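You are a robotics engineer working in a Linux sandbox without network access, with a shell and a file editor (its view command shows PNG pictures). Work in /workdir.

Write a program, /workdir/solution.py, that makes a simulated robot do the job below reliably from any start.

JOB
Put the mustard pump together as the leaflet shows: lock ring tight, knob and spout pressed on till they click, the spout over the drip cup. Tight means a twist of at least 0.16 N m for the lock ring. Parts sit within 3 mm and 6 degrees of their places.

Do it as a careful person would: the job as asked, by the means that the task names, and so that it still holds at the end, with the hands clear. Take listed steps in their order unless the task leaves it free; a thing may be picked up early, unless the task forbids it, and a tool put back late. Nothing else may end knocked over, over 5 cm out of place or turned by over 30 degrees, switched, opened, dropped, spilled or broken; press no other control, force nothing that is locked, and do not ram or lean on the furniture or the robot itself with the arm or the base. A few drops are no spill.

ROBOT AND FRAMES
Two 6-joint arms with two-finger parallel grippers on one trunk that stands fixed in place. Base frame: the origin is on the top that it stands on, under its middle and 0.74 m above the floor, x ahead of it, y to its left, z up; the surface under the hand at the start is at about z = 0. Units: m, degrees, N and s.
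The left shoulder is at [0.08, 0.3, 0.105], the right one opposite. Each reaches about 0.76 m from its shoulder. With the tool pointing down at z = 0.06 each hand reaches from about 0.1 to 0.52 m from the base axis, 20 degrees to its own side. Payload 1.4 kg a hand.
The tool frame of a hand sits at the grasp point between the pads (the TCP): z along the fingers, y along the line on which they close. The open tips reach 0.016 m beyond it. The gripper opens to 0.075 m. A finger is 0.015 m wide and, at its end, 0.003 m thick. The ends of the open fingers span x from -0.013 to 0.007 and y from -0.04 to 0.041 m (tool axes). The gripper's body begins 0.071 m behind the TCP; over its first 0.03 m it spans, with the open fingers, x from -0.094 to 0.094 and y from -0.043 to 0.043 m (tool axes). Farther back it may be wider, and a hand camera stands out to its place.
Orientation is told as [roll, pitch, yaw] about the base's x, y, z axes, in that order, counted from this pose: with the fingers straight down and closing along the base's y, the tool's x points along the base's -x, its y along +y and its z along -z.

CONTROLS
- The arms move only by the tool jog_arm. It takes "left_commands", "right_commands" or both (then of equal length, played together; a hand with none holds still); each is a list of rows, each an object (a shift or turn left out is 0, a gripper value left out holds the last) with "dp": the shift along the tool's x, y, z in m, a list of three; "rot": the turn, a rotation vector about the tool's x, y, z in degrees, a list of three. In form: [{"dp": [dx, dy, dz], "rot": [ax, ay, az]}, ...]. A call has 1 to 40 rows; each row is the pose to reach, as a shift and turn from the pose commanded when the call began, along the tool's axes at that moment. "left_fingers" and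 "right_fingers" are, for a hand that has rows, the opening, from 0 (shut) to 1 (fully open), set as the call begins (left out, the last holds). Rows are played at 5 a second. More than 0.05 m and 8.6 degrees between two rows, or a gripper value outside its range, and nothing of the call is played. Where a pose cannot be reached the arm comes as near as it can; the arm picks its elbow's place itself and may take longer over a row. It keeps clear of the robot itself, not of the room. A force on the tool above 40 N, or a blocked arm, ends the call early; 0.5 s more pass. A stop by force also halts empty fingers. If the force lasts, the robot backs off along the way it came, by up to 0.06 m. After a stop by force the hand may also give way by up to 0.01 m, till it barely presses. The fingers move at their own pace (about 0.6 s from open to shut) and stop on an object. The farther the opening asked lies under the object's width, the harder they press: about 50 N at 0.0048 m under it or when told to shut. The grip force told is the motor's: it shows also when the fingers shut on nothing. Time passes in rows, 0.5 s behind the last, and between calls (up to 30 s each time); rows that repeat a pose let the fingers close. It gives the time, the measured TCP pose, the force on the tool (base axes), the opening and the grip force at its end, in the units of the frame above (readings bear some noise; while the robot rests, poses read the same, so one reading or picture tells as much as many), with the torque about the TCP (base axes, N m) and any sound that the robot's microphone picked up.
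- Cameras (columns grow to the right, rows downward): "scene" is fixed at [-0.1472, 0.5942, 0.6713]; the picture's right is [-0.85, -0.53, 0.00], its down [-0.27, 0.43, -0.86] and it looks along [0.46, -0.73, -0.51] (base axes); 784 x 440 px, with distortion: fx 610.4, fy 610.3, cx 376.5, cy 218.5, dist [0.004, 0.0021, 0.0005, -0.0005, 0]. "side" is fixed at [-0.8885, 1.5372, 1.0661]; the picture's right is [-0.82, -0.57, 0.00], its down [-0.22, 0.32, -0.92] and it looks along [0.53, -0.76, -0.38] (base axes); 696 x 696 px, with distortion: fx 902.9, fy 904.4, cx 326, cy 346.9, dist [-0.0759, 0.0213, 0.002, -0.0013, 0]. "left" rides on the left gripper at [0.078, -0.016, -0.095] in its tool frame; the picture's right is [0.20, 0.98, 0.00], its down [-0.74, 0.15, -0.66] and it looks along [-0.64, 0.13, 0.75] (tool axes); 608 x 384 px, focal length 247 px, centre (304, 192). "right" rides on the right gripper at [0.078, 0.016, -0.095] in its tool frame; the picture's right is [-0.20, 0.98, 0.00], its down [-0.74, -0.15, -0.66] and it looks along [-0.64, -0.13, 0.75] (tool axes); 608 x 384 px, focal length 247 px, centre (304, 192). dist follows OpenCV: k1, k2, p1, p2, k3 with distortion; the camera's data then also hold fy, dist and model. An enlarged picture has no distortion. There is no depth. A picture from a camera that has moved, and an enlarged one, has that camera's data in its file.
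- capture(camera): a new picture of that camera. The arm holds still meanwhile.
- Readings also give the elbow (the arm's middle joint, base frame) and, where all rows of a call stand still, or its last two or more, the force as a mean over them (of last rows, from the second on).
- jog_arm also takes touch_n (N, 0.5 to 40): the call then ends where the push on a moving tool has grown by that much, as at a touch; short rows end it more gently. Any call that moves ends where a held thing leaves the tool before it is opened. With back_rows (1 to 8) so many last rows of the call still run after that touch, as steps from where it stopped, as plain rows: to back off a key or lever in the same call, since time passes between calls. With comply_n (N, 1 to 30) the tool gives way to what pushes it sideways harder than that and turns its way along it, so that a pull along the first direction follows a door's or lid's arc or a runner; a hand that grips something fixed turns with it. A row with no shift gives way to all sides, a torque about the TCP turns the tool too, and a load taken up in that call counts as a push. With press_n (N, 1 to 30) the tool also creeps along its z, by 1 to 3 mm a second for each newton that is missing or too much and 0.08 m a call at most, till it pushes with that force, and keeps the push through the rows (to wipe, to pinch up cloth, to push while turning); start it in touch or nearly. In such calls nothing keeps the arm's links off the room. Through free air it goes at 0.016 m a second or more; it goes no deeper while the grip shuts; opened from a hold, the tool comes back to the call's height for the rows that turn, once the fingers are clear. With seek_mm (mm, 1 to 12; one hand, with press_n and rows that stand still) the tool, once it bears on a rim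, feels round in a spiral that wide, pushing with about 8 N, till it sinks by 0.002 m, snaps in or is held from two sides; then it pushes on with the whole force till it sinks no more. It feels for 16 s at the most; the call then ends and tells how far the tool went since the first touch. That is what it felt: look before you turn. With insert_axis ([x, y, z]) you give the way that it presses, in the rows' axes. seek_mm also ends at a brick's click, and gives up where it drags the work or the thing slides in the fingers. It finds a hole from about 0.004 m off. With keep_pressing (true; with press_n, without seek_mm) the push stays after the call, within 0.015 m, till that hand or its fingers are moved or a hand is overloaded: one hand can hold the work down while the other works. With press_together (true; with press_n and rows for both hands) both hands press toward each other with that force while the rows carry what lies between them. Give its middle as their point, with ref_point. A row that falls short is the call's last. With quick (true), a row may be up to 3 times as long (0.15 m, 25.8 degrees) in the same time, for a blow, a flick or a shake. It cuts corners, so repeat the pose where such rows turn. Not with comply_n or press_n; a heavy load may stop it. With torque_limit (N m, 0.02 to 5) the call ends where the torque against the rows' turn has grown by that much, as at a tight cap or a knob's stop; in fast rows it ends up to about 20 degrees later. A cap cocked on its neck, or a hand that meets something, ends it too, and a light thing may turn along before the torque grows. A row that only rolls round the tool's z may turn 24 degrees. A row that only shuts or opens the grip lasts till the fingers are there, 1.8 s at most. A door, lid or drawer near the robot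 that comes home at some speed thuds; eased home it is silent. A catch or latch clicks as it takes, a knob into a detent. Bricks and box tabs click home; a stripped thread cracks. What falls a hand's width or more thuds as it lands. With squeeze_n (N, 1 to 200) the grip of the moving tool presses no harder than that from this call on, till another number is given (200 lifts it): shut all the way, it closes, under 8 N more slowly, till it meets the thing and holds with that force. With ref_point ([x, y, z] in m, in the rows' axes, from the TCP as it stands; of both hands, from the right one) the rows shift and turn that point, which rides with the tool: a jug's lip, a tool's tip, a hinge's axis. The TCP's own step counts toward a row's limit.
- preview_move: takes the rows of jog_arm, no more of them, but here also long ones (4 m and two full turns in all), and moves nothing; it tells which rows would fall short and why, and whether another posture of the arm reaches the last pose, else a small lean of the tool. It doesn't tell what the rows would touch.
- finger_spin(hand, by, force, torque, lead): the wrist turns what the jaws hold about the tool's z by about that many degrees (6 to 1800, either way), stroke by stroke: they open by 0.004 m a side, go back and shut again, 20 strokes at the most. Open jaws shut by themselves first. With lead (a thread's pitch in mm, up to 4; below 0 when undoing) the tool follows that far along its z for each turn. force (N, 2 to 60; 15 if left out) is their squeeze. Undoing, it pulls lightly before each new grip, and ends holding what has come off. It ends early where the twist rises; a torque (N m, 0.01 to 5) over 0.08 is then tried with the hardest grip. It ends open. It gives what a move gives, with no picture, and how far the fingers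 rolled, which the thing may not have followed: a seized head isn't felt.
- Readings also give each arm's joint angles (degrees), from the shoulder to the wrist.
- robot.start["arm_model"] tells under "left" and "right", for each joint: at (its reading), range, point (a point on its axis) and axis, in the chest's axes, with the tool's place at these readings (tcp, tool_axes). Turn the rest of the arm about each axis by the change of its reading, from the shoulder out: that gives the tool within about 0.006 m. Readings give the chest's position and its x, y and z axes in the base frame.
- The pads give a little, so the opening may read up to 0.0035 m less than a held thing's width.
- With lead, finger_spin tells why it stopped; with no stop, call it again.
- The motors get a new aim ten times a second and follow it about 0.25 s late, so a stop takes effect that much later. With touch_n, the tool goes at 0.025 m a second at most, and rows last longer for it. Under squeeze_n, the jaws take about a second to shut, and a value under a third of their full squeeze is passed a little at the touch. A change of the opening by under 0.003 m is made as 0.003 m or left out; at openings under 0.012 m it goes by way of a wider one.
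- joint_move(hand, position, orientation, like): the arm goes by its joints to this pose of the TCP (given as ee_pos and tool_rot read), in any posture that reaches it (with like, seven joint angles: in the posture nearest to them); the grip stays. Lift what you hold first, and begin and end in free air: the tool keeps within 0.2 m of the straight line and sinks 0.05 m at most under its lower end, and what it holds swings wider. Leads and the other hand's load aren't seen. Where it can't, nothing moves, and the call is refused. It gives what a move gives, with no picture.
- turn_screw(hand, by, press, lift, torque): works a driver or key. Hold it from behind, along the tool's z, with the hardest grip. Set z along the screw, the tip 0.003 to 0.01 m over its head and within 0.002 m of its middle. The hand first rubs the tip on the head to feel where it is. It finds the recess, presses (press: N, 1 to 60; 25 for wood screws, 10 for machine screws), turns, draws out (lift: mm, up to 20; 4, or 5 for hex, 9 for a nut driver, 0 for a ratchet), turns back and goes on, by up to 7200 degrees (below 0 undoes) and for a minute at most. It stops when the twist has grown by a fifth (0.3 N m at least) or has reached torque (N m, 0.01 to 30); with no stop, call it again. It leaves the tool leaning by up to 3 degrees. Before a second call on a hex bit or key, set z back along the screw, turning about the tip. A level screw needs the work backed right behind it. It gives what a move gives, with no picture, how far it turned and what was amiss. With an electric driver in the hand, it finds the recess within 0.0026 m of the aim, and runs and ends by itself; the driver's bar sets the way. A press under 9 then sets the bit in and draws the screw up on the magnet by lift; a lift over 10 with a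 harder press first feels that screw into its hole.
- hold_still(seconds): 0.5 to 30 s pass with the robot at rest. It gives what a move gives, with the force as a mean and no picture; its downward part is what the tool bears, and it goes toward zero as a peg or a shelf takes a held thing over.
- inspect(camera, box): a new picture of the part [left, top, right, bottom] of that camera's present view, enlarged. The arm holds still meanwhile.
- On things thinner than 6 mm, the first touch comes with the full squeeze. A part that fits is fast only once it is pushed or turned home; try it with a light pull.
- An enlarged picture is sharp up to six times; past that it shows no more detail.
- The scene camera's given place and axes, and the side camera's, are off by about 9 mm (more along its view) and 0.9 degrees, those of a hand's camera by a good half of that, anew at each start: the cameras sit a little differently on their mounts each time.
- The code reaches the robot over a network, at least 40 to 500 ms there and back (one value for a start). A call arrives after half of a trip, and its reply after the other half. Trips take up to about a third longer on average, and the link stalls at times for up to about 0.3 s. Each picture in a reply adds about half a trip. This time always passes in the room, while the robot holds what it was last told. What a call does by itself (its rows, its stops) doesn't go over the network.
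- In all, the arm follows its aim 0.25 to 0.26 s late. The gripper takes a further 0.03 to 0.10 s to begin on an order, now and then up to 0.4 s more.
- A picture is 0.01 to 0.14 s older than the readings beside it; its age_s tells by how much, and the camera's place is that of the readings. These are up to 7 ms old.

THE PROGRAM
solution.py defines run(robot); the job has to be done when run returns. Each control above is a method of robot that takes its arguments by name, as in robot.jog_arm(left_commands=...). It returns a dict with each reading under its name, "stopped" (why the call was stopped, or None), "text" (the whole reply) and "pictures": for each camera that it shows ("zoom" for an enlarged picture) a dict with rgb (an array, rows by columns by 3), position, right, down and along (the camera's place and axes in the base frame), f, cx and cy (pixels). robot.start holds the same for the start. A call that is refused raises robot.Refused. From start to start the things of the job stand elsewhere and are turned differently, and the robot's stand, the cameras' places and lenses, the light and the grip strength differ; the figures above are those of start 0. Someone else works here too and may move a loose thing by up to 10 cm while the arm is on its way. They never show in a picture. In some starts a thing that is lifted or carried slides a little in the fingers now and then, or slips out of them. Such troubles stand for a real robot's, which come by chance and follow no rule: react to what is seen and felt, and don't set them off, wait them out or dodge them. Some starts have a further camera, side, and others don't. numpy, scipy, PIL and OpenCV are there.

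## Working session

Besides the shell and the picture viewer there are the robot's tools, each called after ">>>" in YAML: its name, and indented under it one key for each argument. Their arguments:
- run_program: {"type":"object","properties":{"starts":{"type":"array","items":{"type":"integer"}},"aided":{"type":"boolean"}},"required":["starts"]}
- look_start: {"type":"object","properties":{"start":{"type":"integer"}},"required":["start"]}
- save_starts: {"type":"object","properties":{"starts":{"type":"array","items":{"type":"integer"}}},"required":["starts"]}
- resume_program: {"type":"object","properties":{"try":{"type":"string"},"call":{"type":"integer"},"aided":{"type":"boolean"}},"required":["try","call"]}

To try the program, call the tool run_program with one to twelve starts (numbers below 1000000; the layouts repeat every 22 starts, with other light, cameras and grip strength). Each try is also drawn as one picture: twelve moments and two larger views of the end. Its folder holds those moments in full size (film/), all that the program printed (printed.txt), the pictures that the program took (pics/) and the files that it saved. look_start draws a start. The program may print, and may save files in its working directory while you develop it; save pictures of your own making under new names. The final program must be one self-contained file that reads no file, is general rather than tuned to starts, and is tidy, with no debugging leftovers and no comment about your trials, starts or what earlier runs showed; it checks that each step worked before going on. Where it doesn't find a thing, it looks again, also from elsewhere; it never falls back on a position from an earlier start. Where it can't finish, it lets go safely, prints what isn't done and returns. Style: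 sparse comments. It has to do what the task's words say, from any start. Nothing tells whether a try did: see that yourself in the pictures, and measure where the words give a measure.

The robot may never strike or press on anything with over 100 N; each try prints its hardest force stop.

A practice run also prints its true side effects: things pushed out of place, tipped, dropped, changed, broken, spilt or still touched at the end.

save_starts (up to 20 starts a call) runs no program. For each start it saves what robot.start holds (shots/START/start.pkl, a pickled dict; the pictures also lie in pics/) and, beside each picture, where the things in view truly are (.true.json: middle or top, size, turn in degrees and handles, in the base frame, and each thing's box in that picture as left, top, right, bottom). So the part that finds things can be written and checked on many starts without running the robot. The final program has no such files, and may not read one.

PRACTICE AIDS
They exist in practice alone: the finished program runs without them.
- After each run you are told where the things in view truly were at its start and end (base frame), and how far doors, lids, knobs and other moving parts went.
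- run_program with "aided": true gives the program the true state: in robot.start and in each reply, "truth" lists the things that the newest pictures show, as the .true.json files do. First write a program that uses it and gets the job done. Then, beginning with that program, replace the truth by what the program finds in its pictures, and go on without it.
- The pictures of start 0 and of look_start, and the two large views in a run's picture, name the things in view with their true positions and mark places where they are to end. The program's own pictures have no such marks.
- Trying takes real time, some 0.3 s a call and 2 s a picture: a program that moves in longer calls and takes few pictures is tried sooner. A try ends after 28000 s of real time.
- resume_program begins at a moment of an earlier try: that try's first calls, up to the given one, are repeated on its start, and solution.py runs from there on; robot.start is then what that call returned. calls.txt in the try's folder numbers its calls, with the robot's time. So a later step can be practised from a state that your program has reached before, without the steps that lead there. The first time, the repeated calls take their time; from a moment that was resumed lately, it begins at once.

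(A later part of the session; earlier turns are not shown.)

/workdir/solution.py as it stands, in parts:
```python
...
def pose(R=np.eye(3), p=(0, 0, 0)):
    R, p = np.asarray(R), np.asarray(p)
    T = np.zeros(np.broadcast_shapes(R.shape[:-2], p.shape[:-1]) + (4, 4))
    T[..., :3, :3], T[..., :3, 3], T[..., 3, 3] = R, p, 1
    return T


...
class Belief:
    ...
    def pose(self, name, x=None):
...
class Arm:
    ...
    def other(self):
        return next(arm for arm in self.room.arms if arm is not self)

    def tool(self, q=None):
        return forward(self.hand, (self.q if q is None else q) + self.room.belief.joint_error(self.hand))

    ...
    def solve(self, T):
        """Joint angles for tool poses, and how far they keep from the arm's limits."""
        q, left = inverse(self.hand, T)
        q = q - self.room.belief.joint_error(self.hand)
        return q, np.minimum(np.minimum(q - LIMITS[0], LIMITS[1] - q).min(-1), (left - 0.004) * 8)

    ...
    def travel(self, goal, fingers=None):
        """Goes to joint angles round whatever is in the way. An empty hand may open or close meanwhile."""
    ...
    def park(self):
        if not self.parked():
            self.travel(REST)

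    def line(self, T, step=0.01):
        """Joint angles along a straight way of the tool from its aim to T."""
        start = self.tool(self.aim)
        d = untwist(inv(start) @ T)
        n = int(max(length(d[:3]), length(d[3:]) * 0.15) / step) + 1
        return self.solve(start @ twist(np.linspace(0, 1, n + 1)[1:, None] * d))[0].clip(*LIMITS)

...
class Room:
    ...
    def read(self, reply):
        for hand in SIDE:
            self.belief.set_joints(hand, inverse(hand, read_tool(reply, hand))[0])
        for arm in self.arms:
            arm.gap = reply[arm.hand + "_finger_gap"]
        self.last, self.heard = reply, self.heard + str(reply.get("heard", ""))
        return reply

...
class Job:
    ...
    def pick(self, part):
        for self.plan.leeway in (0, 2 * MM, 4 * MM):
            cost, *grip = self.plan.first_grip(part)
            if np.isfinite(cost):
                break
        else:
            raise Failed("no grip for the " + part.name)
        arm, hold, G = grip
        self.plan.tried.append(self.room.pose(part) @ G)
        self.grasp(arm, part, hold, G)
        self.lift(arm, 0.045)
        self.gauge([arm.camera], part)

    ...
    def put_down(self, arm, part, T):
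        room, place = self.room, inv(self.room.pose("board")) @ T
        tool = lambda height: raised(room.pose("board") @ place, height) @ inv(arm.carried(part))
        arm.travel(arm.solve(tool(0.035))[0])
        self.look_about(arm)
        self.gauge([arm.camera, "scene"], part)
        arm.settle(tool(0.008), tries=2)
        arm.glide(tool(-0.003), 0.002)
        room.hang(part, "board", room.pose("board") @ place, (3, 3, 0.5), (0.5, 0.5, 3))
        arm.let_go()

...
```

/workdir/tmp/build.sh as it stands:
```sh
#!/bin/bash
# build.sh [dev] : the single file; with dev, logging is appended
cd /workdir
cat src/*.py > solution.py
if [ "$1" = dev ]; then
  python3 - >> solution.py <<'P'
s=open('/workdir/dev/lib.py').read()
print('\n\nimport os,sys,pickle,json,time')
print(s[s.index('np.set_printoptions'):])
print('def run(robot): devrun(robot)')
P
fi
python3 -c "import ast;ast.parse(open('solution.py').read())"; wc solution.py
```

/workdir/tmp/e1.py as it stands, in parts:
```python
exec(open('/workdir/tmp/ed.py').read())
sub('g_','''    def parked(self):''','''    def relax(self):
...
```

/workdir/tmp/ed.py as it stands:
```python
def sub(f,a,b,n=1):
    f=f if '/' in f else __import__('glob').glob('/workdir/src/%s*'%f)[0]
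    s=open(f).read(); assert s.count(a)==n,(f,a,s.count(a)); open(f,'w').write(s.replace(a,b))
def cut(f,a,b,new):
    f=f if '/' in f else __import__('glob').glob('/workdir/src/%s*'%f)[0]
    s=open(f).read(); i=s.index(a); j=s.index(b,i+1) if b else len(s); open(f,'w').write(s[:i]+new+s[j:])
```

```bash
cd /workdir; cat src/i_find.py
```

```text
# ---------------------------------------------------------------- finding the parts

CELL = 3 * MM
REGION = np.array([[-0.33, -0.49, 0], [0.23, 0.43, 0.15]])
LOOKS = ["white", "black", "steel", "red", "yellow"]
TILTS_AT_REST = {BALL: (0,), SPRING: (0, 90), LID: (0, 6), KNOB: (0, 15, 65, 180), RING: (0, 18, 90, 180),
                 BARREL: (0, 87, 180), CUP: (0, 15, 90, 180), PLUNGER: (0, 45, 95), SPOUT: (0, -95, 95, -112, 112, -80, 80)}
LEVEL = {0, 65, 87, 90, 95, -95, 180}
LEDGES = [grid(np.linspace(-0.145, -0.075, 6), np.linspace(-0.064, 0.064, 9), 0.012),
          grid(np.linspace(-0.06, 0.06, 9), np.linspace(-0.05, 0.05, 8), 0.134)]
NEIGHBOURHOOD = grid(np.linspace(-0.12, 0.12, 9), np.linspace(-0.12, 0.12, 9), 0.03)
HOLDERS = {BALL: BALL_STAND + 23 * EZ, SPRING: SPRING_HOLDER + 12 * EZ}


def looks(pic, screens, behind):
    """For each pixel, how much it looks like each stuff and, last, whether it counts."""
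    w, h = pic.size
    u = np.stack(np.meshgrid(np.arange(1.5, w, 4), np.arange(1.5, h, 4)), -1)
    X = pic.ground(u.reshape(-1, 2), 0.013)
    shown, pale = (cv2.resize(m.reshape(u.shape[:2]).astype(np.float32), None, fx=4, fy=4)[:h, :w]
                   for m in (pic.sees(X, screens), X[:, 0] > behind))
    F = pic.colour(cv2.GaussianBlur(pic.levels[0], (0, 0), 0.8))
    L, a, b = np.moveaxis(F, -1, 0)
    table = ramp(-a - b, 0.09, 0.145) * ramp(L, -1.0, -0.7)
    grey, dark = (1 - table) * ramp(b - a, 0.38, 0.26) * ramp(a - b, 0.3, 0.15), ramp(L, -0.55, -0.85)
    usual = pic.colour(cv2.medianBlur(pic.data["rgb"], 31).astype(np.float32))
    odd = np.min([length((F - c) * [1, 2.5, 2.5]) for c in (usual, BOARD_COLOUR, TABLE_COLOUR)], axis=0)
    mirror = ramp(odd, 0.1, 0.25) * ramp(a - b, 0.3, 0.15)
    paper = pale * (1 - dark)
    maps = [grey * ramp(L, -0.9, -0.6) * (1 - paper), np.maximum(grey, ramp(L, -0.95, -1.3) * (a < 0.2)) * dark,
            np.maximum(grey, 0.9 * mirror) * (1 - 0.6 * paper), likeness(F, "red"), likeness(F, "yellow"), 1 + 0 * L]
    weight = cv2.erode(shown, np.ones((3, 3))) * (1 - 0.6 * paper * grey)
    return (np.stack(maps, -1) * weight[..., None]).astype(np.float32)


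class Volume:
    """For each small cube of a region, the share of the pictures that show each stuff there."""

    def __init__(self, pics, lo, hi, screens, behind):
        self.lo, self.size = lo, ((hi - lo) / CELL).astype(int)
        nx, ny, nz = self.size
        sums = np.zeros((nz, ny, nx, len(LOOKS) + 1), np.float32)
        for pic in pics:
            maps = looks(pic, screens, behind)
            P = np.array([[pic.f, 0, pic.c[0]], [0, pic.f, pic.c[1]], [0, 0, 1]]) @ (inv(pic.T) @ pose(CELL * np.eye(3), lo))[:3]
            depth = (P[2, 0] * np.arange(nx) + P[2, 1] * np.arange(ny)[:, None]).astype(np.float32)
            for k in range(nz):
                H = np.c_[P[:, :2], P[:, 2] * k + P[:, 3]]
                layer = cv2.warpPerspective(maps, H, (nx, ny), flags=cv2.INTER_LINEAR | cv2.WARP_INVERSE_MAP)
                sums[k] += layer * (depth > 0.06 - H[2, 2])[..., None]
        self.views = sums[..., -1].T
        self.share = np.ascontiguousarray((sums[..., :-1] / (sums[..., -1:] + 0.25)).T)

    def at(self, X, stuff):
        i = np.rint((X - self.lo) / CELL).astype(np.int32)
        inside = ((i >= 0) & (i < self.size)).all(-1)
        return self.share[stuff, i[..., 0] * inside, i[..., 1] * inside, i[..., 2] * inside] * inside

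    def match(self, part, tilt, Ts):
        """How well a part at each pose fills its stuff and leaves free air round it."""
        X, stuff, expected = template(part, tilt)
        share, count = self.at(apply(Ts, X), stuff), len(X) - len(expected)
        return share[:, :count].mean(1) * (1 - ramp(share[:, count:], expected + 0.15, 0.9).mean(1)) ** 1.5

    def clear(self, shape, T):
        """Takes out what a known thing accounts for."""
        i = np.argwhere(self.share.max(0) > 0.2)
        X = apply(inv(T), self.lo + CELL * i)
        near = ((X > shape.lo - 0.005) & (X < shape.hi + 0.005)).all(1)
        i = i[near][shape.distance(X[near], False) < (2 if shape is BOARD else 5) * MM].T
        self.share[:, i[0], i[1], i[2]] = 0

    def leads(self, part):
        """The spots where most of a part's stuff is seen that nothing accounts for."""
        seen = ramp(self.share[template(part, 0)[1][0], :, :, 1:9], 0.7, 0.95) * (self.views[:, :, 1:9] > 1.5)
        mass = gaussian_filter(seen.mean(2), 6, mode="constant")
        i = np.argwhere((mass == maximum_filter(mass, 31)) & (mass > 0.01))
        return np.c_[self.lo[:2] + CELL * i, np.full(len(i), 0.02)][np.argsort(-mass[i[:, 0], i[:, 1]])]

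    def cloths(self):
        """Points that fill what is red or yellow and stands on the table."""
        coloured = (self.share[3:].max(0) > 0.7) & (self.views > 1.5)
        standing = binary_opening(np.logical_and.accumulate(coloured[::2, ::2, 2::2], axis=2), np.ones((2, 2, 1)))
        return self.lo + CELL * (2 * np.argwhere(standing) + [0, 0, 2])


def rest(part, tilt):
    """A part lying at a tilt, centred over the origin with its lowest point at zero."""
    T = turn(EX, tilt * DEG) @ shift(-part.shape.centre)
    return raised(T, -moved(T, part.balls)[:, 2].min())


@cache
def template(part, tilt, count=80):
    """Points just inside a part and then just outside it, the stuff nearest to each, and the share
    of the views from above in which those outside are seen against the part."""
    shape, T = part.shape, rest(part, tilt)
    X = np.random.default_rng(0).uniform(shape.lo - 0.011, shape.hi + 0.011, (8000, 3))
    X = X[(np.abs(shape.distance(X, False) - 8 * MM) < 3 * MM) & (apply(T, X)[:, 2] > 0)]
    views = (turn(EZ, np.arange(10) * 2.4) @ turn(EY, np.linspace(15, 55, 10) * DEG))[:, :3, 2] @ T[:3, :3]
    expected = np.mean([shape.hides(X - 0.2 * v, 9 * v, MM) for v in views], axis=0)
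    X, expected = X[expected < 0.35][:count], expected[expected < 0.35][:count]
    stuffs, d = zip(*shape.distances(X, False))
    stuff, d = np.array([LOOKS.index(s) for s in stuffs])[np.argmin(d, 0)], np.min(d, 0)
    outward = unit(np.transpose([shape.distance(X + 1e-5 * e, False) - d for e in np.eye(3)]) * 1e5)
    return np.vstack([X - outward * (d[:, None] + 3 * MM), X]), np.r_[stuff, stuff], expected


def apart(part, A, B):
    """How far a part is moved between poses, not counting turns that leave it as it is."""
    X = part.shape.centre + np.diag(part.shape.hi - part.shape.centre) * [not part.round, not part.round, part is not BALL]
    X = np.vstack([X, 2 * part.shape.centre - X])
    return length(apply(A, X) - apply(B, X)).max(-1)


def doubt_at_rest(part, tilt, T, mm, deg):
    flat = tilt in LEVEL
    return doubt_of(part, T, (mm, mm, mm * (0.3 if flat else 1)), (0.1 * deg, 0.1 * deg, deg) if flat else deg)


class Finder:
    def __init__(self, room):
        self.room = room

    def guesses(self, volume, part, floors):
        """The tilts and poses at which a part matches the volume best."""
        step, found = 1 + (part is LID), []
        xy = grid(*(volume.lo[k] + CELL * np.arange(0, volume.size[k], step) for k in (0, 1)), 0)
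        for floor in floors:
            k = int((floor - volume.lo[2]) / CELL)
            low = volume.share[template(part, 0)[1].min(), :, :, k + 1:k + 6].max(2)
            near = xy[maximum_filter(low, 7 + 16 * (part in (PLUNGER, SPOUT, KNOB, BARREL)))[::step, ::step].ravel() > 0.5]
            for tilt in TILTS_AT_REST[part]:
                X, stuff, expected = template(part, tilt)
                for yaw in [0] if part.round and tilt % 180 == 0 else np.arange(0, 360, 12):
                    T, places = raised(turn(EZ, yaw * DEG) @ rest(part, tilt), floor), near
                    for k in (slice(0, 4), slice(4, 16)):
                        places = places[volume.at(places[:, None] + apply(T, X[k]), stuff[k]).mean(1) > 0.35]
                    score = volume.match(part, tilt, shift(places) @ T) - 0.04 * (tilt != 0)
                    found += [(score[k], tilt, shift(places[k]) @ T) for k in np.argsort(-score)[:15]]
        kept = []
        for score, tilt, T in sorted(found, key=lambda f: -f[0])[:2500]:
            same = np.array([K for t, K in kept if t == tilt]).reshape(-1, 4, 4)
            close = length((same - T) @ np.r_[part.shape.centre, 1]) < 0.04
            if len(same) < 8 and close.sum() < 1 + 2 * (part is PLUNGER and tilt > 0) and (apart(part, same, T) > 0.02).all():
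                kept.append((tilt, T))
        return kept + [(tilt, about(apply(T, part.shape.centre[None])[0], turn(EZ, np.pi)) @ T) for tilt, T in kept
                       if part is LID or part is BARREL and tilt % 180 or 0 < tilt < 30]

    def rate(self, volume, part, tilt, Ts):
        """The match, less what speaks against a pose: floating, sinking in, standing over the board's edge, or an odd tilt."""
        supports = [(TABLE, np.eye(4))] + self.room.solids(part)
        gap = clearance(supports, moved(Ts, part.balls), 0.02)
        odd = 0.05 * (tilt != 0 and part is not SPOUT) + 0.1 * (lean(Ts) > 135 * DEG) * (part is not KNOB)
        centre = (inv(self.room.pose("board")) @ Ts)[:, :3] @ np.r_[part.shape.centre, 1]
        on_board = (tilt % 180 == 0) * (centre[:, 2] > part.shape.centre[2] + 0.006)
        overhang = (np.abs(centre[:, :2]) - [0.145, 0.295]).max(1) * on_board
        return volume.match(part, tilt, Ts) - 0.3 * ramp(np.abs(gap), 2 * MM, 0.015) - 0.2 * ramp(overhang, 0, 0.005) - odd

    def refine(self, volume, part, tilt, T):
        for size in (1, 1, 0.6, 0.3):
            root = np.linalg.cholesky(doubt_at_rest(part, tilt, T, 2.5 * size, 6 * size))
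            Ts = T @ twist(np.vstack([np.zeros(6), self.room.rng.normal(size=(100, 6)) @ root.T]))
            best = Ts[np.argsort(-self.rate(volume, part, tilt, Ts))[:6]]
            T = best[0] @ twist(untwist(inv(best[0]) @ best).mean(0))
        return self.rate(volume, part, tilt, T[None])[0], tilt, T

    def confirm(self, part, tilt, T, pics):
        """Fits a part's outline in the pictures that show it best."""
        screens, X = self.room.screens(part), apply(T, part.balls[::-3, :3])
        worth = [pic.sees(X, screens).mean() ** 2 * (pic.f / length(pic.T[:3, 3] - X[0])) ** 0.5 for pic in pics]
        best = [pics[k] for k in np.argsort(worth)[::-1][:5] if worth[k] > 0]
        return fit_pose(part.shape, T, best, doubt_at_rest(part, tilt, T, 2.5, 5), screens, slack=1.2 * MM)

    def candidates(self, volume, part, pics):
        """Rated fits of a part, the best first."""
        if part in HOLDERS:
            T = self.room.pose("board") @ shift(HOLDERS[part] * MM)
            fit = max((self.confirm(part, 0, T @ spin, pics) for spin in SPINS[::9]), key=Fit.merit)
            if fit.merit() > 0.4 and volume.at(apply(fit.T, template(part, 0)[0][:80]), template(part, 0)[1][0]).mean() > 0.4:
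                return [(1 + fit.merit(), 0, fit)]
        guesses = [self.refine(volume, part, *guess) for guess in self.guesses(volume, part, (0, 0.012))]
        guesses.sort(key=lambda g: -g[0])
        fits = [(tilt, self.confirm(part, tilt, T, pics)) for score, tilt, T in guesses[:12] if score > guesses[0][0] - 0.25]
        rated = [(self.rate(volume, part, tilt, fit.T[None])[0] + fit.merit(), tilt, fit) for tilt, fit in fits]
        return sorted(rated, key=lambda c: -c[0])

    def volume(self, pics, lo, hi):
        room, (leaflet, at) = self.room, self.room.leaflet
        B = room.pose("board")
        volume = Volume(room.placed(pics), lo, hi, room.screens("board"), (B @ at)[0, 3])
        for shape, T in room.solids() + [(leaflet, B @ at @ shift([0.004, 0, 0]))]:
            volume.clear(shape, T)
        return volume

    def accept(self, part, tilt, fit):
        self.room.belief.put(part, "board", fit.T, doubt_at_rest(part, tilt, fit.T, 2, 3))

    def close_ups(self, part, points):
        """Enlarged pictures of the points from up to three sides."""
        room, pics = self.room, []
        near = room.arms[int(points[:, 1].mean() < 0)]
        for arm in [near] * 3 + [near.other] * 3:
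            if len(pics) < 3:
                room.post(arm, points, beside=[pic.T[:3, 3] for pic in pics], without=[part], height=(35, 80))
                wide = room.picture(arm.camera)
                if wide.sees(points).mean() > 0.5 and room.register(wide):
                    pics.append(room.picture(arm.camera, points))
                else:
                    arm.park()
        return room.placed(pics)

    def look_on_well(self, part):
        """Tries a part's outline all over the well's foot and the lid, where its colour doesn't tell it apart."""
        room = self.room
        for ledge in LEDGES:
            spots, screens, fits = apply(room.pose("well"), ledge), room.screens(part), []
            pics = self.close_ups(part, spots + 0.02 * EZ * (np.arange(len(spots)) % 3)[:, None])
            for tilt in set(TILTS_AT_REST[part]) & LEVEL:
                Ts = np.vstack(shift(spots)[:, None] @ SPINS[::36 if part.round and tilt % 180 == 0 else 2]) @ rest(part, tilt)
                for T in Ts[clearance(room.solids(part), moved(raised(Ts, 0.007), part.balls)) > -0.005]:
                    cov = doubt_at_rest(part, tilt, T, 5, 6)
                    fits.append((tilt, fit_pose(part.shape, T, pics[:1], cov, screens, searches=1)))
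            fits = [(tilt, self.confirm(part, tilt, fit.T, pics)) for tilt, fit in sorted(fits, key=lambda f: -f[1].merit())[:30]]
            if fits and max(fit.merit() for tilt, fit in fits) > 0.5:
                return self.accept(part, *max(fits, key=lambda f: f[1].merit()))

    def look_closer(self, part, spot):
        """Looks for a part round a spot. Tells whether it is there."""
        room, size = self.room, max(part.shape.radius, 0.05)
        box = np.vstack([grid((-size, size), (-size, size), z) for z in (-0.02, max(spot[2], 0.04))])
        pics = self.close_ups(part, spot + box)
        reach = np.array([size + 0.045, size + 0.045, 0])
        found = self.candidates(self.volume(pics, spot * [1, 1, 0] - reach, spot * [1, 1, 0] + reach + 0.15 * EZ), part, pics)
        if len(pics) > 1 and found and found[0][0] > 0.95:
            self.accept(part, *found[0][1:])
        return part in room.belief

    def find(self, parts, pics):
        """Finds parts in the pictures, and looks closer where they leave a doubt."""
        room, doubts = self.room, {}
        volume = self.volume(pics, *(REGION + room.pose("board")[:3, 3] * [1, 1, 0]))
        for part in sorted(parts, key=list(TILTS_AT_REST).index):
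            (score, tilt, fit), *others = self.candidates(volume, part, pics) or [(0, 0, None)]
            if score > 0.95:
                self.accept(part, tilt, fit)
                volume.clear(part.shape, fit.T)
            rival = any(s > score - 0.06 and apart(part, f.T, fit.T) > 6 * MM for s, t, f in others)
            if score < 1.15 or len(parts) == 1 or rival:
                doubts[part] = score, tilt, fit
        cloths = apply(inv(room.pose("board")), volume.cloths())
        cloths = cloths[np.abs(cloths[:, 1]) > 0.36]
        if KNOB in room.belief and len(cloths) and not room.cloths:
            room.cloths = [(Heap(cloths), np.eye(4))]
        for part, (score, tilt, fit) in doubts.items():
            room.forget(part)
            spots = list(apply(fit.T, part.shape.centre[None]) if score > 0.85 else []) + list(volume.leads(part)[:3])
            if not any(self.look_closer(part, spot) for spot in spots) and score > 1.15:
                self.accept(part, tilt, fit)

    def search(self, parts, pics=()):
        """Finds parts: in the pictures given or round their last place, and then everywhere from new sides."""
        room, pics = self.room, list(pics)
        near = [room.pose(part)[:3, 3] * [1, 1, 0] + NEIGHBOURHOOD for part in parts if part in room.belief]
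        room.wary = True
        for part in parts:
            room.forget(part)
        for cells in ([None] if pics else near) + [apply(room.pose("board"), WORKTOP)] * 2:
            if cells is not None:
                pics = room.look_round(cells, pics, room.arms)
            self.find([part for part in parts if part not in room.belief], pics)
            if all(part in room.belief for part in parts):
                break
        if len(parts) == 1 and parts[0] not in room.belief:
            self.look_on_well(parts[0])
        room.wary = False
        if not all(part in room.belief for part in parts):
            raise Lost("not found: " + ", ".join(part.name for part in parts if part not in room.belief))

    def find_well(self):
        """Finds the well, with what is on it, after it was moved."""
        room = self.room
        pics = room.look_round(room.pose("well")[:3, 3] + NEIGHBOURHOOD, [], [arm for arm in room.arms if not arm.held])
        offsets = room.rng.uniform(-1, 1, (6000, 6)) * [0.11, 0.11, 0, 0, 0, 0.5]
        jar = np.vstack([grid(np.linspace(-0.06, 0.06, 4), np.linspace(-0.05, 0.05, 4), z) for z in (0.03, 0.07, 0.12)])
        Ts = room.pose("well") @ twist(offsets)
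        yellow = sum(likeness(pic.colour(pic.rgb_at(pic.project(apply(Ts, jar))[0], 1)), "yellow").mean(1)
                     for pic in room.placed(pics))
        fit = max((fit_pose(WELL, T, pics, spread((8, 8, 0.3), (0.1, 0.1, 8)), FIXTURES[1:], slack=MM)
                   for T in Ts[np.argsort(-yellow)[:12]]), key=Fit.merit)
        if fit.merit() < 0.4:
            raise Lost("not found: well")
        room.belief.put("well", "board", fit.T, spread((2, 2, 0.1), (0.03, 0.03, 1.5)))
```

```bash
cd /workdir; python3 - <<'E'
exec(open('/workdir/tmp/ed.py').read())
sub('g_','''    def line(self, T, step=0.01):''','''    def stand_back(self):
        """Leaves the room to the other arm, if there is a way."""
        with suppress(NoWay):
            self.park()

    def line(self, T, step=0.01):''')
sub('k_','''        self.plan.tried.append(self.room.pose(part) @ G)
''','''        self.plan.tried.append(self.room.pose(part) @ G)
        arm.other.stand_back()
''')
sub('k_','''        arm.travel(arm.solve(tool(0.035))[0])
''','''        arm.other.stand_back()
        arm.travel(arm.solve(tool(0.035))[0])
''')
E
grep -n "^class .*(Failed)\|^class Failed" -A1 src/*.py; tmp/build.sh; cp solution.py tmp/cand_070.py; tmp/build.sh dev; python3 -c "import ast;ast.parse(open('/workdir/solution.py').read())"; tail -5 solution.py; python3 -c "print([(n,n%22) for n in (302,305,307,309,311,313,314,315,316,317,318,319,321,322,324,325,326,327,328,329,331,333,335,336,337,338,339,340,341)])"
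```

```text
src/a_geom.py:22:class Failed(Exception):
src/a_geom.py-23-    """A step did not work."""
--
src/a_geom.py:26:class Stopped(Failed):
src/a_geom.py-27-    """The robot ended a move early."""
--
src/a_geom.py:30:class Shifted(Failed):
src/a_geom.py-31-    """The well is not where it was."""
--
src/a_geom.py:34:class Lost(Failed):
src/a_geom.py-35-    """A part can't be found."""
--
src/a_geom.py:38:class NoWay(Failed):
src/a_geom.py-39-    """An arm has no free way; nothing has moved."""
  2356  15390 121317 solution.py
  2484  16027 131217 solution.py
            if part not in job.seated: job.fit(part)
    except (Failed,robot.Refused) as e: print('Gave up:',e); tap.log('GAVE UP',e)
    job.withdraw(); tap.log('END',[p.name for p in PARTS if p not in job.seated],'mem',__import__('resource').getrusage(0).ru_maxrss>>10); print('left',[p.name for p in PARTS if p not in job.seated])

def run(robot): devrun(robot)
[(302, 16), (305, 19), (307, 21), (309, 1), (311, 3), (313, 5), (314, 6), (315, 7), (316, 8), (317, 9), (318, 10), (319, 11), (321, 13), (322, 14), (324, 16), (325, 17), (326, 18), (327, 19), (328, 20), (329, 21), (331, 1), (333, 3), (335, 5), (336, 6), (337, 7), (338, 8), (339, 9), (340, 10), (341, 11)]
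```

>>> run_program:
  starts: [302,305,307,309,311,313,314,315]

```text
start 302: the program ran to its end; ended at 1102 s after 499 calls; force stops 0; side effects: none; picture: runs/070_start302/film.png
truly, at the start (base frame, m): drip cup middle [0.436, -0.447, 0.028], turned -142.0 degrees; pump lid middle [0.437, 0.055, 0.029], turned -90.0 degrees; pump barrel middle [0.26, 0.051, 0.076], turned 116.0 degrees; valve ball middle [0.29, -0.27, 0.03], turned 90.0 degrees; pump spring middle [0.39, -0.03, 0.057], turned -90.0 degrees; pump plunger middle [0.483, -0.193, 0.052], turned 67.0 degrees; lock ring middle [0.214, -0.344, 0.02], turned 101.0 degrees; pump knob middle [0.449, -0.325, 0.028], turned 104.0 degrees; pump spout middle [0.357, -0.337, 0.021], turned -28.0 degrees; red napkin middle [0.481, 0.326, 0.018], its own corners [[0.499, 0.319, 0.008], [0.533, 0.245, 0.01], [0.459, 0.211, 0.001], [0.379, 0.428, 0.001]], 33% lying open; mustard well middle [0.34, -0.155, 0.077], turned -90.0 degrees; clothes peg middle [0.26, 0.295, 0.006], turned -90.0 degrees; blue drying board middle [0.375, -0.155, 0.019], turned -90.0 degrees; blue peg tin middle [0.27, 0.39, 0.015], turned -90.0 degrees; pump leaflet middle [0.656, -0.151, 0.133], turned -90.0 degrees; green fry carton middle [0.37, 0.59, 0.012], turned -90.0 degrees
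truly, at the end (base frame, m): drip cup middle [0.271, -0.155, 0.04], turned 107.0 degrees; pump lid middle [0.376, -0.154, 0.151], turned -90.0 degrees; pump barrel middle [0.394, -0.154, 0.112], turned 77.0 degrees; valve ball middle [0.393, -0.154, 0.061], turned 129.0 degrees; pump spring middle [0.392, -0.154, 0.104], turned -92.0 degrees; pump plunger middle [0.394, -0.154, 0.189], turned 54.0 degrees; lock ring middle [0.394, -0.154, 0.169], turned -22.0 degrees; pump knob middle [0.394, -0.154, 0.232], turned 132.0 degrees; pump spout middle [0.303, -0.154, 0.19], turned -90.0 degrees; yellow t-shirt middle [0.341, -0.632, 0.032], its own corners (two of the hem, then the upper outer ends) [[0.345, -0.711, 0.001], [0.337, -0.639, 0.001], [0.439, -0.583, 0.001], [0.264, -0.687, 0.001]], the middle of its top edge [0.363, -0.548, 0.005], 21% lying open; blue peg tin middle [0.27, 0.39, 0.015], turned -90.0 degrees; red napkin middle [0.481, 0.326, 0.018], its own corners [[0.499, 0.319, 0.008], [0.533, 0.245, 0.01], [0.459, 0.211, 0.001], [0.379, 0.428, 0.001]], 33% lying open; clothes peg middle [0.26, 0.295, 0.006], turned -90.0 degrees
truly, parts that move: pizza box lid flap turns from 90 (shut) to 0 (open) degrees: 0 at the start, 0 to 0 on the way, 0 at the end; pizza box left lid wing turns from 90 (shut) to 0 (open) degrees: 0 at the start, 0 to 0 on the way, 0 at the end; pizza box lid turns from 90 (shut) to 0 (open) degrees: 0 at the start, 0 to 0 on the way, 0 at the end
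left []

start 305: the program ran to its end; ended at 1011 s after 499 calls; force stops 0; side effects: none; picture: runs/070_start305/film.png
truly, at the start (base frame, m): drip cup middle [0.509, -0.401, 0.028], turned -115.0 degrees; pump lid middle [0.38, 0.026, 0.029], turned 59.0 degrees; pump barrel middle [0.235, -0.078, 0.076], turned 140.0 degrees; valve ball middle [0.29, -0.32, 0.03], turned 90.0 degrees; pump spring middle [0.39, -0.08, 0.057], turned -90.0 degrees; pump plunger middle [0.524, -0.17, 0.052], turned -106.0 degrees; lock ring middle [0.216, -0.334, 0.021], turned 101.0 degrees; pump knob middle [0.326, -0.495, 0.028], turned -46.0 degrees; pump spout middle [0.487, -0.12, 0.021], turned -142.0 degrees; red napkin middle [0.481, 0.276, 0.018], its own corners [[0.499, 0.269, 0.008], [0.533, 0.195, 0.01], [0.459, 0.161, 0.001], [0.379, 0.378, 0.001]], 33% lying open; blue peg tin middle [0.27, 0.34, 0.015], turned -90.0 degrees; clothes peg middle [0.26, 0.245, 0.006], turned -90.0 degrees; mustard well middle [0.341, -0.206, 0.077], turned -89.0 degrees; blue drying board middle [0.375, -0.205, 0.019], turned -90.0 degrees; green fry carton middle [0.37, 0.54, 0.012], turned -90.0 degrees; yellow t-shirt middle [0.341, -0.682, 0.032], its own corners (two of the hem, then the upper outer ends) [[0.345, -0.761, 0.001], [0.337, -0.689, 0.001], [0.439, -0.633, 0.001], [0.264, -0.737, 0.001]], the middle of its top edge [0.363, -0.598, 0.005], 21% lying open
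truly, at the end (base frame, m): drip cup middle [0.272, -0.207, 0.04], turned -104.0 degrees; pump lid middle [0.376, -0.206, 0.151], turned -90.0 degrees; pump barrel middle [0.394, -0.205, 0.112], turned 99.0 degrees; valve ball middle [0.394, -0.205, 0.061], turned 126.0 degrees; pump spring middle [0.393, -0.204, 0.104], turned -89.0 degrees; pump plunger middle [0.394, -0.205, 0.189], turned -76.0 degrees; lock ring middle [0.394, -0.206, 0.169], turned -125.0 degrees; pump knob middle [0.394, -0.205, 0.232], turned 3.0 degrees; pump spout middle [0.303, -0.206, 0.19], turned -90.0 degrees; green fry carton middle [0.37, 0.54, 0.012], turned -90.0 degrees; yellow t-shirt middle [0.341, -0.682, 0.032], its own corners (two of the hem, then the upper outer ends) [[0.345, -0.761, 0.001], [0.337, -0.689, 0.001], [0.439, -0.633, 0.001], [0.264, -0.737, 0.001]], the middle of its top edge [0.363, -0.598, 0.005], 21% lying open; red fry carton middle [0.21, 0.54, 0.012], turned -90.0 degrees; blue peg tin middle [0.27, 0.34, 0.015], turned -90.0 degrees; red napkin middle [0.481, 0.276, 0.018], its own corners [[0.499, 0.269, 0.008], [0.533, 0.195, 0.01], [0.459, 0.161, 0.001], [0.379, 0.378, 0.001]], 33% lying open; mustard well middle [0.341, -0.206, 0.077], turned -89.0 degrees; clothes peg middle [0.26, 0.245, 0.006], turned -90.0 degrees
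truly, parts that move: pizza box lid flap turns from 90 (shut) to 0 (open) degrees: 0 at the start, 0 to 0 on the way, 0 at the end; pizza box left lid wing turns from 90 (shut) to 0 (open) degrees: 0 at the start, 0 to 0 on the way, 0 at the end; pizza box lid turns from 90 (shut) to 0 (open) degrees: 0 at the start, 0 to 0 on the way, 0 at the end; pizza box left back ear turns from 90 (shut) to 0 (open) degrees: 0 at the start, 0 to 0 on the way, 0 at the end
left []

start 307: the program ran to its end; ended at 1411 s after 536 calls; force stops 0; side effects: none; picture: runs/070_start307/film.png
truly, at the start (base frame, m): drip cup middle [0.371, -0.423, 0.028], turned 11.0 degrees; pump lid middle [0.45, 0.042, 0.029], turned 57.0 degrees; pump barrel middle [0.138, -0.069, 0.018], turned 90.0 degrees; valve ball middle [0.29, -0.32, 0.03], turned 90.0 degrees; pump spring middle [0.39, -0.08, 0.057], turned -90.0 degrees; pump plunger middle [0.511, -0.124, 0.052], turned -75.0 degrees; lock ring middle [0.272, -0.517, 0.02], turned -33.0 degrees; pump knob middle [0.356, -0.497, 0.028], turned 94.0 degrees; pump spout middle [0.411, -0.326, 0.021], turned -107.0 degrees; red napkin middle [0.481, 0.276, 0.018], its own corners [[0.499, 0.269, 0.008], [0.533, 0.195, 0.01], [0.459, 0.161, 0.001], [0.379, 0.378, 0.001]], 33% lying open; blue peg tin middle [0.27, 0.34, 0.015], turned -90.0 degrees; clothes peg middle [0.26, 0.245, 0.006], turned -90.0 degrees; mustard well middle [0.341, -0.208, 0.077], turned -88.0 degrees; blue drying board middle [0.375, -0.205, 0.019], turned -90.0 degrees; green fry carton middle [0.37, 0.54, 0.012], turned -90.0 degrees; yellow t-shirt middle [0.341, -0.682, 0.032], its own corners (two of the hem, then the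 upper outer ends) [[0.345, -0.761, 0.001], [0.337, -0.689, 0.001], [0.439, -0.633, 0.001], [0.264, -0.737, 0.001]], the middle of its top edge [0.363, -0.598, 0.005], 21% lying open
truly, at the end (base frame, m): drip cup middle [0.271, -0.21, 0.04], turned 32.0 degrees; pump lid middle [0.375, -0.207, 0.151], turned -89.0 degrees; pump barrel middle [0.393, -0.206, 0.112], turned -1.0 degrees; valve ball middle [0.394, -0.206, 0.061], turned 63.0 degrees; pump spring middle [0.394, -0.207, 0.104], turned -88.0 degrees; pump plunger middle [0.394, -0.206, 0.189], turned -72.0 degrees; lock ring middle [0.393, -0.207, 0.169], turned -35.0 degrees; pump knob middle [0.394, -0.206, 0.233], turned 134.0 degrees; pump spout middle [0.303, -0.209, 0.19], turned -88.0 degrees; yellow t-shirt middle [0.341, -0.682, 0.032], its own corners (two of the hem, then the upper outer ends) [[0.345, -0.761, 0.001], [0.337, -0.689, 0.001], [0.439, -0.633, 0.001], [0.264, -0.737, 0.001]], the middle of its top edge [0.363, -0.598, 0.005], 21% lying open; green fry carton middle [0.37, 0.54, 0.012], turned -90.0 degrees; pizza box lid flap middle [0.285, 0.625, 0.002], turned to 0.0 degrees (shut 90.0, open 0.0); red fry carton middle [0.21, 0.54, 0.012], turned -90.0 degrees; pizza box lid middle [0.285, 0.738, 0.002], turned to 0.0 degrees (shut 90.0, open 0.0); blue peg tin middle [0.27, 0.34, 0.015], turned -90.0 degrees; pizza box right lid wing middle [0.177, 0.735, 0.002], turned to 0.0 degrees (shut 90.0, open 0.0)
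truly, parts that move: pizza box lid flap turns from 90 (shut) to 0 (open) degrees: 0 at the start, 0 to 0 on the way, 0 at the end; pizza box lid turns from 90 (shut) to 0 (open) degrees: 0 at the start, 0 to 0 on the way, 0 at the end; pizza box right lid wing turns from 90 (shut) to 0 (open) degrees: 0 at the start, 0 to 0 on the way, 0 at the end; pizza box left lid wing turns from 90 (shut) to 0 (open) degrees: 0 at the start, 0 to 0 on the way, 0 at the end
Trying the lock ring again: the lock ring is not where it was
left []

start 309: the program ran to its end; ended at 1295 s after 509 calls; force stops 0; side effects: none; picture: runs/070_start309/film.png
truly, at the start (base frame, m): drip cup middle [0.436, -0.462, 0.028], turned 138.0 degrees; pump lid middle [0.344, 0.044, 0.029], turned 159.0 degrees; pump barrel middle [0.147, -0.104, 0.018], turned -83.0 degrees; valve ball middle [0.29, -0.32, 0.03], turned 90.0 degrees; pump spring middle [0.39, -0.08, 0.057], turned -90.0 degrees; lock ring middle [0.308, -0.537, 0.012], turned -2.0 degrees; pump knob middle [0.349, -0.461, 0.028], turned 81.0 degrees; pump spout middle [0.348, -0.4, 0.021], turned -76.0 degrees; red napkin middle [0.481, 0.276, 0.018], its own corners [[0.499, 0.269, 0.008], [0.533, 0.195, 0.01], [0.459, 0.161, 0.001], [0.379, 0.378, 0.001]], 33% lying open; blue peg tin middle [0.27, 0.34, 0.015], turned -90.0 degrees; clothes peg middle [0.26, 0.245, 0.006], turned -90.0 degrees; mustard well middle [0.34, -0.206, 0.077], turned -90.0 degrees; blue drying board middle [0.375, -0.205, 0.019], turned -90.0 degrees; green fry carton middle [0.37, 0.54, 0.012], turned -90.0 degrees; red fry carton middle [0.21, 0.54, 0.012], turned -90.0 degrees; yellow t-shirt middle [0.341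, -0.682, 0.032], its own corners (two of the hem, then the upper outer ends) [[0.345, -0.761, 0.001], [0.337, -0.689, 0.001], [0.439, -0.633, 0.001], [0.264, -0.737, 0.001]], the middle of its top edge [0.363, -0.598, 0.005], 21% lying open
truly, at the end (base frame, m): drip cup middle [0.271, -0.206, 0.04], turned 160.0 degrees; pump lid middle [0.375, -0.205, 0.151], turned -90.0 degrees; pump barrel middle [0.394, -0.205, 0.112], turned 64.0 degrees; valve ball middle [0.394, -0.205, 0.061], turned 150.0 degrees; pump spring middle [0.393, -0.204, 0.104], turned -81.0 degrees; pump plunger middle [0.394, -0.204, 0.189], turned -142.0 degrees; lock ring middle [0.393, -0.205, 0.169], turned 54.0 degrees; pump knob middle [0.394, -0.204, 0.233], turned 160.0 degrees; pump spout middle [0.303, -0.205, 0.19], turned -90.0 degrees; yellow t-shirt middle [0.341, -0.682, 0.032], its own corners (two of the hem, then the upper outer ends) [[0.345, -0.761, 0.001], [0.337, -0.689, 0.001], [0.439, -0.633, 0.001], [0.264, -0.737, 0.001]], the middle of its top edge [0.363, -0.598, 0.005], 21% lying open; green fry carton middle [0.37, 0.54, 0.012], turned -90.0 degrees; pizza box lid flap middle [0.285, 0.625, 0.002], turned to 0.0 degrees (shut 90.0, open 0.0); red fry carton middle [0.21, 0.54, 0.012], turned -90.0 degrees; pizza box lid middle [0.285, 0.738, 0.002], turned to 0.0 degrees (shut 90.0, open 0.0); pizza box right lid wing middle [0.177, 0.735, 0.002], turned to 0.0 degrees (shut 90.0, open 0.0); blue peg tin middle [0.27, 0.34, 0.015], turned -90.0 degrees
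truly, parts that move: pizza box lid flap turns from 90 (shut) to 0 (open) degrees: 0 at the start, 0 to 0 on the way, 0 at the end; pizza box lid turns from 90 (shut) to 0 (open) degrees: 0 at the start, 0 to 0 on the way, 0 at the end; pizza box right lid wing turns from 90 (shut) to 0 (open) degrees: 0 at the start, 0 to 0 on the way, 0 at the end
left []

start 311: the program ran to its end; ended at 1059 s after 539 calls; force stops 0; side effects: none; picture: runs/070_start311/film.png
truly, at the start (base frame, m): drip cup middle [0.5, -0.265, 0.028], turned 77.0 degrees; pump lid middle [0.461, 0.231, 0.029], turned -175.0 degrees; pump barrel middle [0.191, -0.026, 0.064], turned -102.0 degrees; valve ball middle [0.29, -0.17, 0.03], turned 90.0 degrees; pump spring middle [0.39, 0.07, 0.057], turned -90.0 degrees; pump plunger middle [0.516, -0.147, 0.052], turned -64.0 degrees; lock ring middle [0.202, -0.222, 0.018], turned 97.0 degrees; pump knob middle [0.469, -0.342, 0.028], turned 57.0 degrees; pump spout middle [0.388, -0.225, 0.051], turned -90.0 degrees; red napkin middle [0.481, 0.426, 0.018], its own corners [[0.499, 0.419, 0.008], [0.533, 0.345, 0.01], [0.459, 0.311, 0.001], [0.379, 0.528, 0.001]], 33% lying open; clothes peg middle [0.26, 0.395, 0.006], turned -90.0 degrees; mustard well middle [0.34, -0.055, 0.077], turned -90.0 degrees; blue peg tin middle [0.27, 0.49, 0.015], turned -90.0 degrees; yellow t-shirt middle [0.341, -0.532, 0.032], its own corners (two of the hem, then the upper outer ends) [[0.345, -0.611, 0.001], [0.337, -0.539, 0.001], [0.439, -0.483, 0.001], [0.264, -0.587, 0.001]], the middle of its top edge [0.363, -0.448, 0.005], 21% lying open; blue drying board middle [0.375, -0.055, 0.019], turned -90.0 degrees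; pump leaflet middle [0.648, -0.018, 0.133], turned -90.0 degrees
truly, at the end (base frame, m): drip cup middle [0.27, -0.054, 0.04], turned 67.0 degrees; pump lid middle [0.375, -0.055, 0.151], turned -91.0 degrees; pump barrel middle [0.393, -0.055, 0.112], turned -133.0 degrees; valve ball middle [0.393, -0.055, 0.061], turned 68.0 degrees; pump spring middle [0.394, -0.056, 0.104], turned -100.0 degrees; pump plunger middle [0.394, -0.055, 0.189], turned -54.0 degrees; lock ring middle [0.393, -0.055, 0.169], turned 94.0 degrees; pump knob middle [0.394, -0.055, 0.232], turned 97.0 degrees; pump spout middle [0.303, -0.054, 0.19], turned -91.0 degrees; yellow t-shirt middle [0.341, -0.532, 0.032], its own corners (two of the hem, then the upper outer ends) [[0.345, -0.611, 0.001], [0.337, -0.539, 0.001], [0.439, -0.483, 0.001], [0.264, -0.587, 0.001]], the middle of its top edge [0.363, -0.448, 0.005], 21% lying open; green fry carton middle [0.37, 0.69, 0.012], turned -90.0 degrees; blue peg tin middle [0.27, 0.49, 0.015], turned -90.0 degrees; red napkin middle [0.481, 0.426, 0.018], its own corners [[0.499, 0.419, 0.008], [0.533, 0.345, 0.01], [0.459, 0.311, 0.001], [0.379, 0.528, 0.001]], 33% lying open; clothes peg middle [0.26, 0.395, 0.006], turned -90.0 degrees
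truly, parts that move: pizza box lid flap turns from 90 (shut) to 0 (open) degrees: 0 at the start, 0 to 0 on the way, 0 at the end; pizza box left lid wing turns from 90 (shut) to 0 (open) degrees: 0 at the start, 0 to 0 on the way, 0 at the end
left []

start 313: the program ran to its end; ended at 1108 s after 508 calls; force stops 0; side effects: none; picture: runs/070_start313/film.png
truly, at the start (base frame, m): drip cup middle [0.327, -0.351, 0.028], turned 124.0 degrees; pump lid middle [0.396, 0.05, 0.029], turned -80.0 degrees; pump barrel middle [0.248, -0.008, 0.076], turned -7.0 degrees; valve ball middle [0.24, -0.32, 0.03], turned 90.0 degrees; pump spring middle [0.34, -0.08, 0.057], turned -90.0 degrees; pump plunger middle [0.46, -0.495, 0.052], turned 12.0 degrees; lock ring middle [0.226, -0.461, 0.024], turned 42.0 degrees; pump knob middle [0.331, -0.49, 0.028], turned 76.0 degrees; pump spout middle [0.475, -0.346, 0.019], turned 0.0 degrees; red napkin middle [0.431, 0.276, 0.018], its own corners [[0.449, 0.269, 0.008], [0.483, 0.195, 0.01], [0.409, 0.161, 0.001], [0.329, 0.378, 0.001]], 33% lying open; blue peg tin middle [0.22, 0.34, 0.015], turned -90.0 degrees; clothes peg middle [0.21, 0.245, 0.006], turned -90.0 degrees; yellow t-shirt middle [0.291, -0.682, 0.032], its own corners (two of the hem, then the upper outer ends) [[0.295, -0.761, 0.001], [0.287, -0.689, 0.001], [0.389, -0.633, 0.001], [0.214, -0.737, 0.001]], the middle of its top edge [0.313, -0.598, 0.005], 21% lying open; green fry carton middle [0.32, 0.54, 0.012], turned -90.0 degrees; mustard well middle [0.29, -0.205, 0.077], turned -90.0 degrees; blue drying board middle [0.325, -0.205, 0.019], turned -90.0 degrees
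truly, at the end (base frame, m): drip cup middle [0.221, -0.205, 0.04], turned -76.0 degrees; pump lid middle [0.325, -0.205, 0.151], turned -91.0 degrees; pump barrel middle [0.344, -0.205, 0.112], turned -49.0 degrees; valve ball middle [0.344, -0.205, 0.061], turned 173.0 degrees; pump spring middle [0.345, -0.206, 0.104], turned -81.0 degrees; pump plunger middle [0.344, -0.205, 0.189], turned 55.0 degrees; lock ring middle [0.343, -0.205, 0.169], turned 90.0 degrees; pump knob middle [0.344, -0.205, 0.232], turned 132.0 degrees; pump spout middle [0.253, -0.204, 0.19], turned -91.0 degrees; yellow t-shirt middle [0.291, -0.682, 0.032], its own corners (two of the hem, then the upper outer ends) [[0.295, -0.761, 0.001], [0.287, -0.689, 0.001], [0.389, -0.633, 0.001], [0.214, -0.737, 0.001]], the middle of its top edge [0.313, -0.598, 0.005], 21% lying open; blue peg tin middle [0.22, 0.34, 0.015], turned -90.0 degrees; red napkin middle [0.431, 0.276, 0.018], its own corners [[0.449, 0.269, 0.008], [0.483, 0.195, 0.01], [0.409, 0.161, 0.001], [0.329, 0.378, 0.001]], 33% lying open; mustard well middle [0.29, -0.205, 0.077], turned -90.0 degrees; blue drying board middle [0.325, -0.205, 0.019], turned -90.0 degrees; pump leaflet middle [0.611, -0.205, 0.133], turned -90.0 degrees
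truly, parts that move: pizza box lid flap turns from 90 (shut) to 0 (open) degrees: 0 at the start, 0 to 0 on the way, 0 at the end; pizza box lid turns from 90 (shut) to 0 (open) degrees: 0 at the start, 0 to 0 on the way, 0 at the end; pizza box left lid wing turns from 90 (shut) to 0 (open) degrees: 0 at the start, 0 to 0 on the way, 0 at the end; pizza box left back ear turns from 90 (shut) to 0 (open) degrees: 0 at the start, 0 to 0 on the way, 0 at the end
Trying the drip cup again: the drip cup does not go in
left []

start 314: the program ran to its end; ended at 1396 s after 624 calls; force stops 0; side effects: none; picture: runs/070_start314/film.png
truly, at the start (base frame, m): drip cup middle [0.461, -0.355, 0.028], turned -54.0 degrees; pump lid middle [0.483, 0.078, 0.029], turned 177.0 degrees; pump barrel middle [0.192, -0.028, 0.064], turned -69.0 degrees; valve ball middle [0.29, -0.27, 0.03], turned 90.0 degrees; pump spring middle [0.39, -0.03, 0.057], turned -90.0 degrees; pump plunger middle [0.561, -0.026, 0.034], turned -49.0 degrees; lock ring middle [0.268, -0.441, 0.024], turned -177.0 degrees; pump knob middle [0.523, -0.278, 0.028], turned 2.0 degrees; pump spout middle [0.491, -0.442, 0.019], turned -56.0 degrees; red napkin middle [0.481, 0.326, 0.018], its own corners [[0.499, 0.319, 0.008], [0.533, 0.245, 0.01], [0.459, 0.211, 0.001], [0.379, 0.428, 0.001]], 33% lying open; mustard well middle [0.34, -0.155, 0.077], turned -90.0 degrees; clothes peg middle [0.26, 0.295, 0.006], turned -90.0 degrees; blue drying board middle [0.375, -0.155, 0.019], turned -90.0 degrees; blue peg tin middle [0.27, 0.39, 0.015], turned -90.0 degrees; pump leaflet middle [0.661, -0.159, 0.133], turned -89.0 degrees; green fry carton middle [0.37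, 0.59, 0.012], turned -90.0 degrees
truly, at the end (base frame, m): drip cup middle [0.271, -0.155, 0.04], turned -45.0 degrees; pump lid middle [0.375, -0.155, 0.151], turned -91.0 degrees; pump barrel middle [0.393, -0.155, 0.112], turned -116.0 degrees; valve ball middle [0.393, -0.155, 0.061], turned 95.0 degrees; pump spring middle [0.393, -0.153, 0.104], turned -83.0 degrees; pump plunger middle [0.394, -0.154, 0.189], turned -127.0 degrees; lock ring middle [0.393, -0.155, 0.169], turned -140.0 degrees; pump knob middle [0.393, -0.154, 0.232], turned 21.0 degrees; pump spout middle [0.303, -0.154, 0.19], turned -90.0 degrees; yellow t-shirt middle [0.341, -0.632, 0.032], its own corners (two of the hem, then the upper outer ends) [[0.345, -0.711, 0.001], [0.337, -0.639, 0.001], [0.439, -0.583, 0.001], [0.264, -0.687, 0.001]], the middle of its top edge [0.363, -0.548, 0.005], 21% lying open; red fry carton middle [0.21, 0.59, 0.012], turned -90.0 degrees; blue peg tin middle [0.27, 0.39, 0.015], turned -90.0 degrees; red napkin middle [0.481, 0.326, 0.018], its own corners [[0.499, 0.319, 0.008], [0.533, 0.245, 0.01], [0.459, 0.211, 0.001], [0.379, 0.428, 0.001]], 33% lying open; clothes peg middle [0.26, 0.295, 0.006], turned -90.0 degrees
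truly, parts that move: pizza box left back ear turns from 90 (shut) to 0 (open) degrees: 0 at the start, 0 to 0 on the way, 0 at the end; pizza box lid flap turns from 90 (shut) to 0 (open) degrees: 0 at the start, 0 to 0 on the way, 0 at the end; pizza box lid turns from 90 (shut) to 0 (open) degrees: 0 at the start, 0 to 0 on the way, 0 at the end; pizza box left lid wing turns from 90 (shut) to 0 (open) degrees: 0 at the start, 0 to 0 on the way, 0 at the end
Trying the lid again: the right arm was stopped: stopped in row 6 (right hand): the held thing left the tool; the commanded pose is now the measured one
Trying the plunger again: the plunger is not where it was
Trying the plunger again: no grip for the plunger
Trying the plunger again: no grip for the plunger
Trying the plunger again: no grip for the plunger
Trying the plunger again: no grip for the plunger
Trying the plunger again: no grip for the plunger
Trying the plunger again: no grip for the plunger
Trying the plunger again: no grip for the plunger
Trying the plunger again: no grip for the plunger
Trying the plunger again: no grip for the plunger
Trying the plunger again: no grip for the plunger
Trying the plunger again: no grip for the plunger
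Trying the plunger again: no grip for the plunger
Trying the plunger again: no grip for the plunger
Trying the plunger again: no grip for the plunger
Trying the plunger again: no grip for the plunger
left []

start 315: the program ran to its end; ended at 1122 s after 470 calls; force stops 0; side effects: none; picture: runs/070_start315/film.png
truly, at the start (base frame, m): drip cup middle [0.477, -0.441, 0.028], turned -61.0 degrees; pump lid middle [0.463, 0.118, 0.029], turned -19.0 degrees; pump barrel middle [0.305, 0.049, 0.076], turned 117.0 degrees; valve ball middle [0.29, -0.27, 0.03], turned 90.0 degrees; pump spring middle [0.39, -0.03, 0.057], turned -90.0 degrees; pump plunger middle [0.505, -0.177, 0.052], turned -90.0 degrees; lock ring middle [0.254, -0.335, 0.024], turned -7.0 degrees; pump knob middle [0.37, -0.41, 0.028], turned -90.0 degrees; pump spout middle [0.494, -0.33, 0.021], turned -16.0 degrees; red napkin middle [0.481, 0.326, 0.018], its own corners [[0.499, 0.319, 0.008], [0.533, 0.245, 0.01], [0.459, 0.211, 0.001], [0.379, 0.428, 0.001]], 33% lying open; mustard well middle [0.34, -0.155, 0.077], turned -90.0 degrees; clothes peg middle [0.26, 0.295, 0.006], turned -90.0 degrees; blue drying board middle [0.375, -0.155, 0.019], turned -90.0 degrees; blue peg tin middle [0.27, 0.39, 0.015], turned -90.0 degrees; pump leaflet middle [0.659, -0.151, 0.133], turned -90.0 degrees; green fry carton middle [0.37, 0.59, 0.012], turned -90.0 degrees
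truly, at the end (base frame, m): drip cup middle [0.269, -0.154, 0.04], turned -147.0 degrees; pump lid middle [0.375, -0.155, 0.151], turned -91.0 degrees; pump barrel middle [0.393, -0.155, 0.112], turned 83.0 degrees; valve ball middle [0.393, -0.155, 0.061], turned 175.0 degrees; pump spring middle [0.394, -0.156, 0.104], turned -71.0 degrees; pump plunger middle [0.394, -0.155, 0.189], turned -138.0 degrees; lock ring middle [0.393, -0.155, 0.169], turned 20.0 degrees; pump knob middle [0.394, -0.155, 0.232], turned -41.0 degrees; pump spout middle [0.302, -0.154, 0.19], turned -90.0 degrees; yellow t-shirt middle [0.341, -0.632, 0.032], its own corners (two of the hem, then the upper outer ends) [[0.345, -0.711, 0.001], [0.337, -0.639, 0.001], [0.439, -0.583, 0.001], [0.264, -0.687, 0.001]], the middle of its top edge [0.363, -0.548, 0.005], 21% lying open; pizza box lid flap middle [0.285, 0.675, 0.002], turned to 0.0 degrees (shut 90.0, open 0.0); pizza box left lid wing middle [0.393, 0.785, 0.002], turned to 0.0 degrees (shut 90.0, open 0.0); blue peg tin middle [0.27, 0.39, 0.015], turned -90.0 degrees; pizza box lid middle [0.285, 0.788, 0.002], turned to 0.0 degrees (shut 90.0, open 0.0); red napkin middle [0.481, 0.326, 0.018], its own corners [[0.499, 0.319, 0.008], [0.533, 0.245, 0.01], [0.459, 0.211, 0.001], [0.379, 0.428, 0.001]], 33% lying open; clothes peg middle [0.26, 0.295, 0.006], turned -90.0 degrees
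truly, parts that move: pizza box lid flap turns from 90 (shut) to 0 (open) degrees: 0 at the start, 0 to 0 on the way, 0 at the end; pizza box left lid wing turns from 90 (shut) to 0 (open) degrees: 0 at the start, 0 to 0 on the way, 0 at the end; pizza box lid turns from 90 (shut) to 0 (open) degrees: 0 at the start, 0 to 0 on the way, 0 at the end
left []
```

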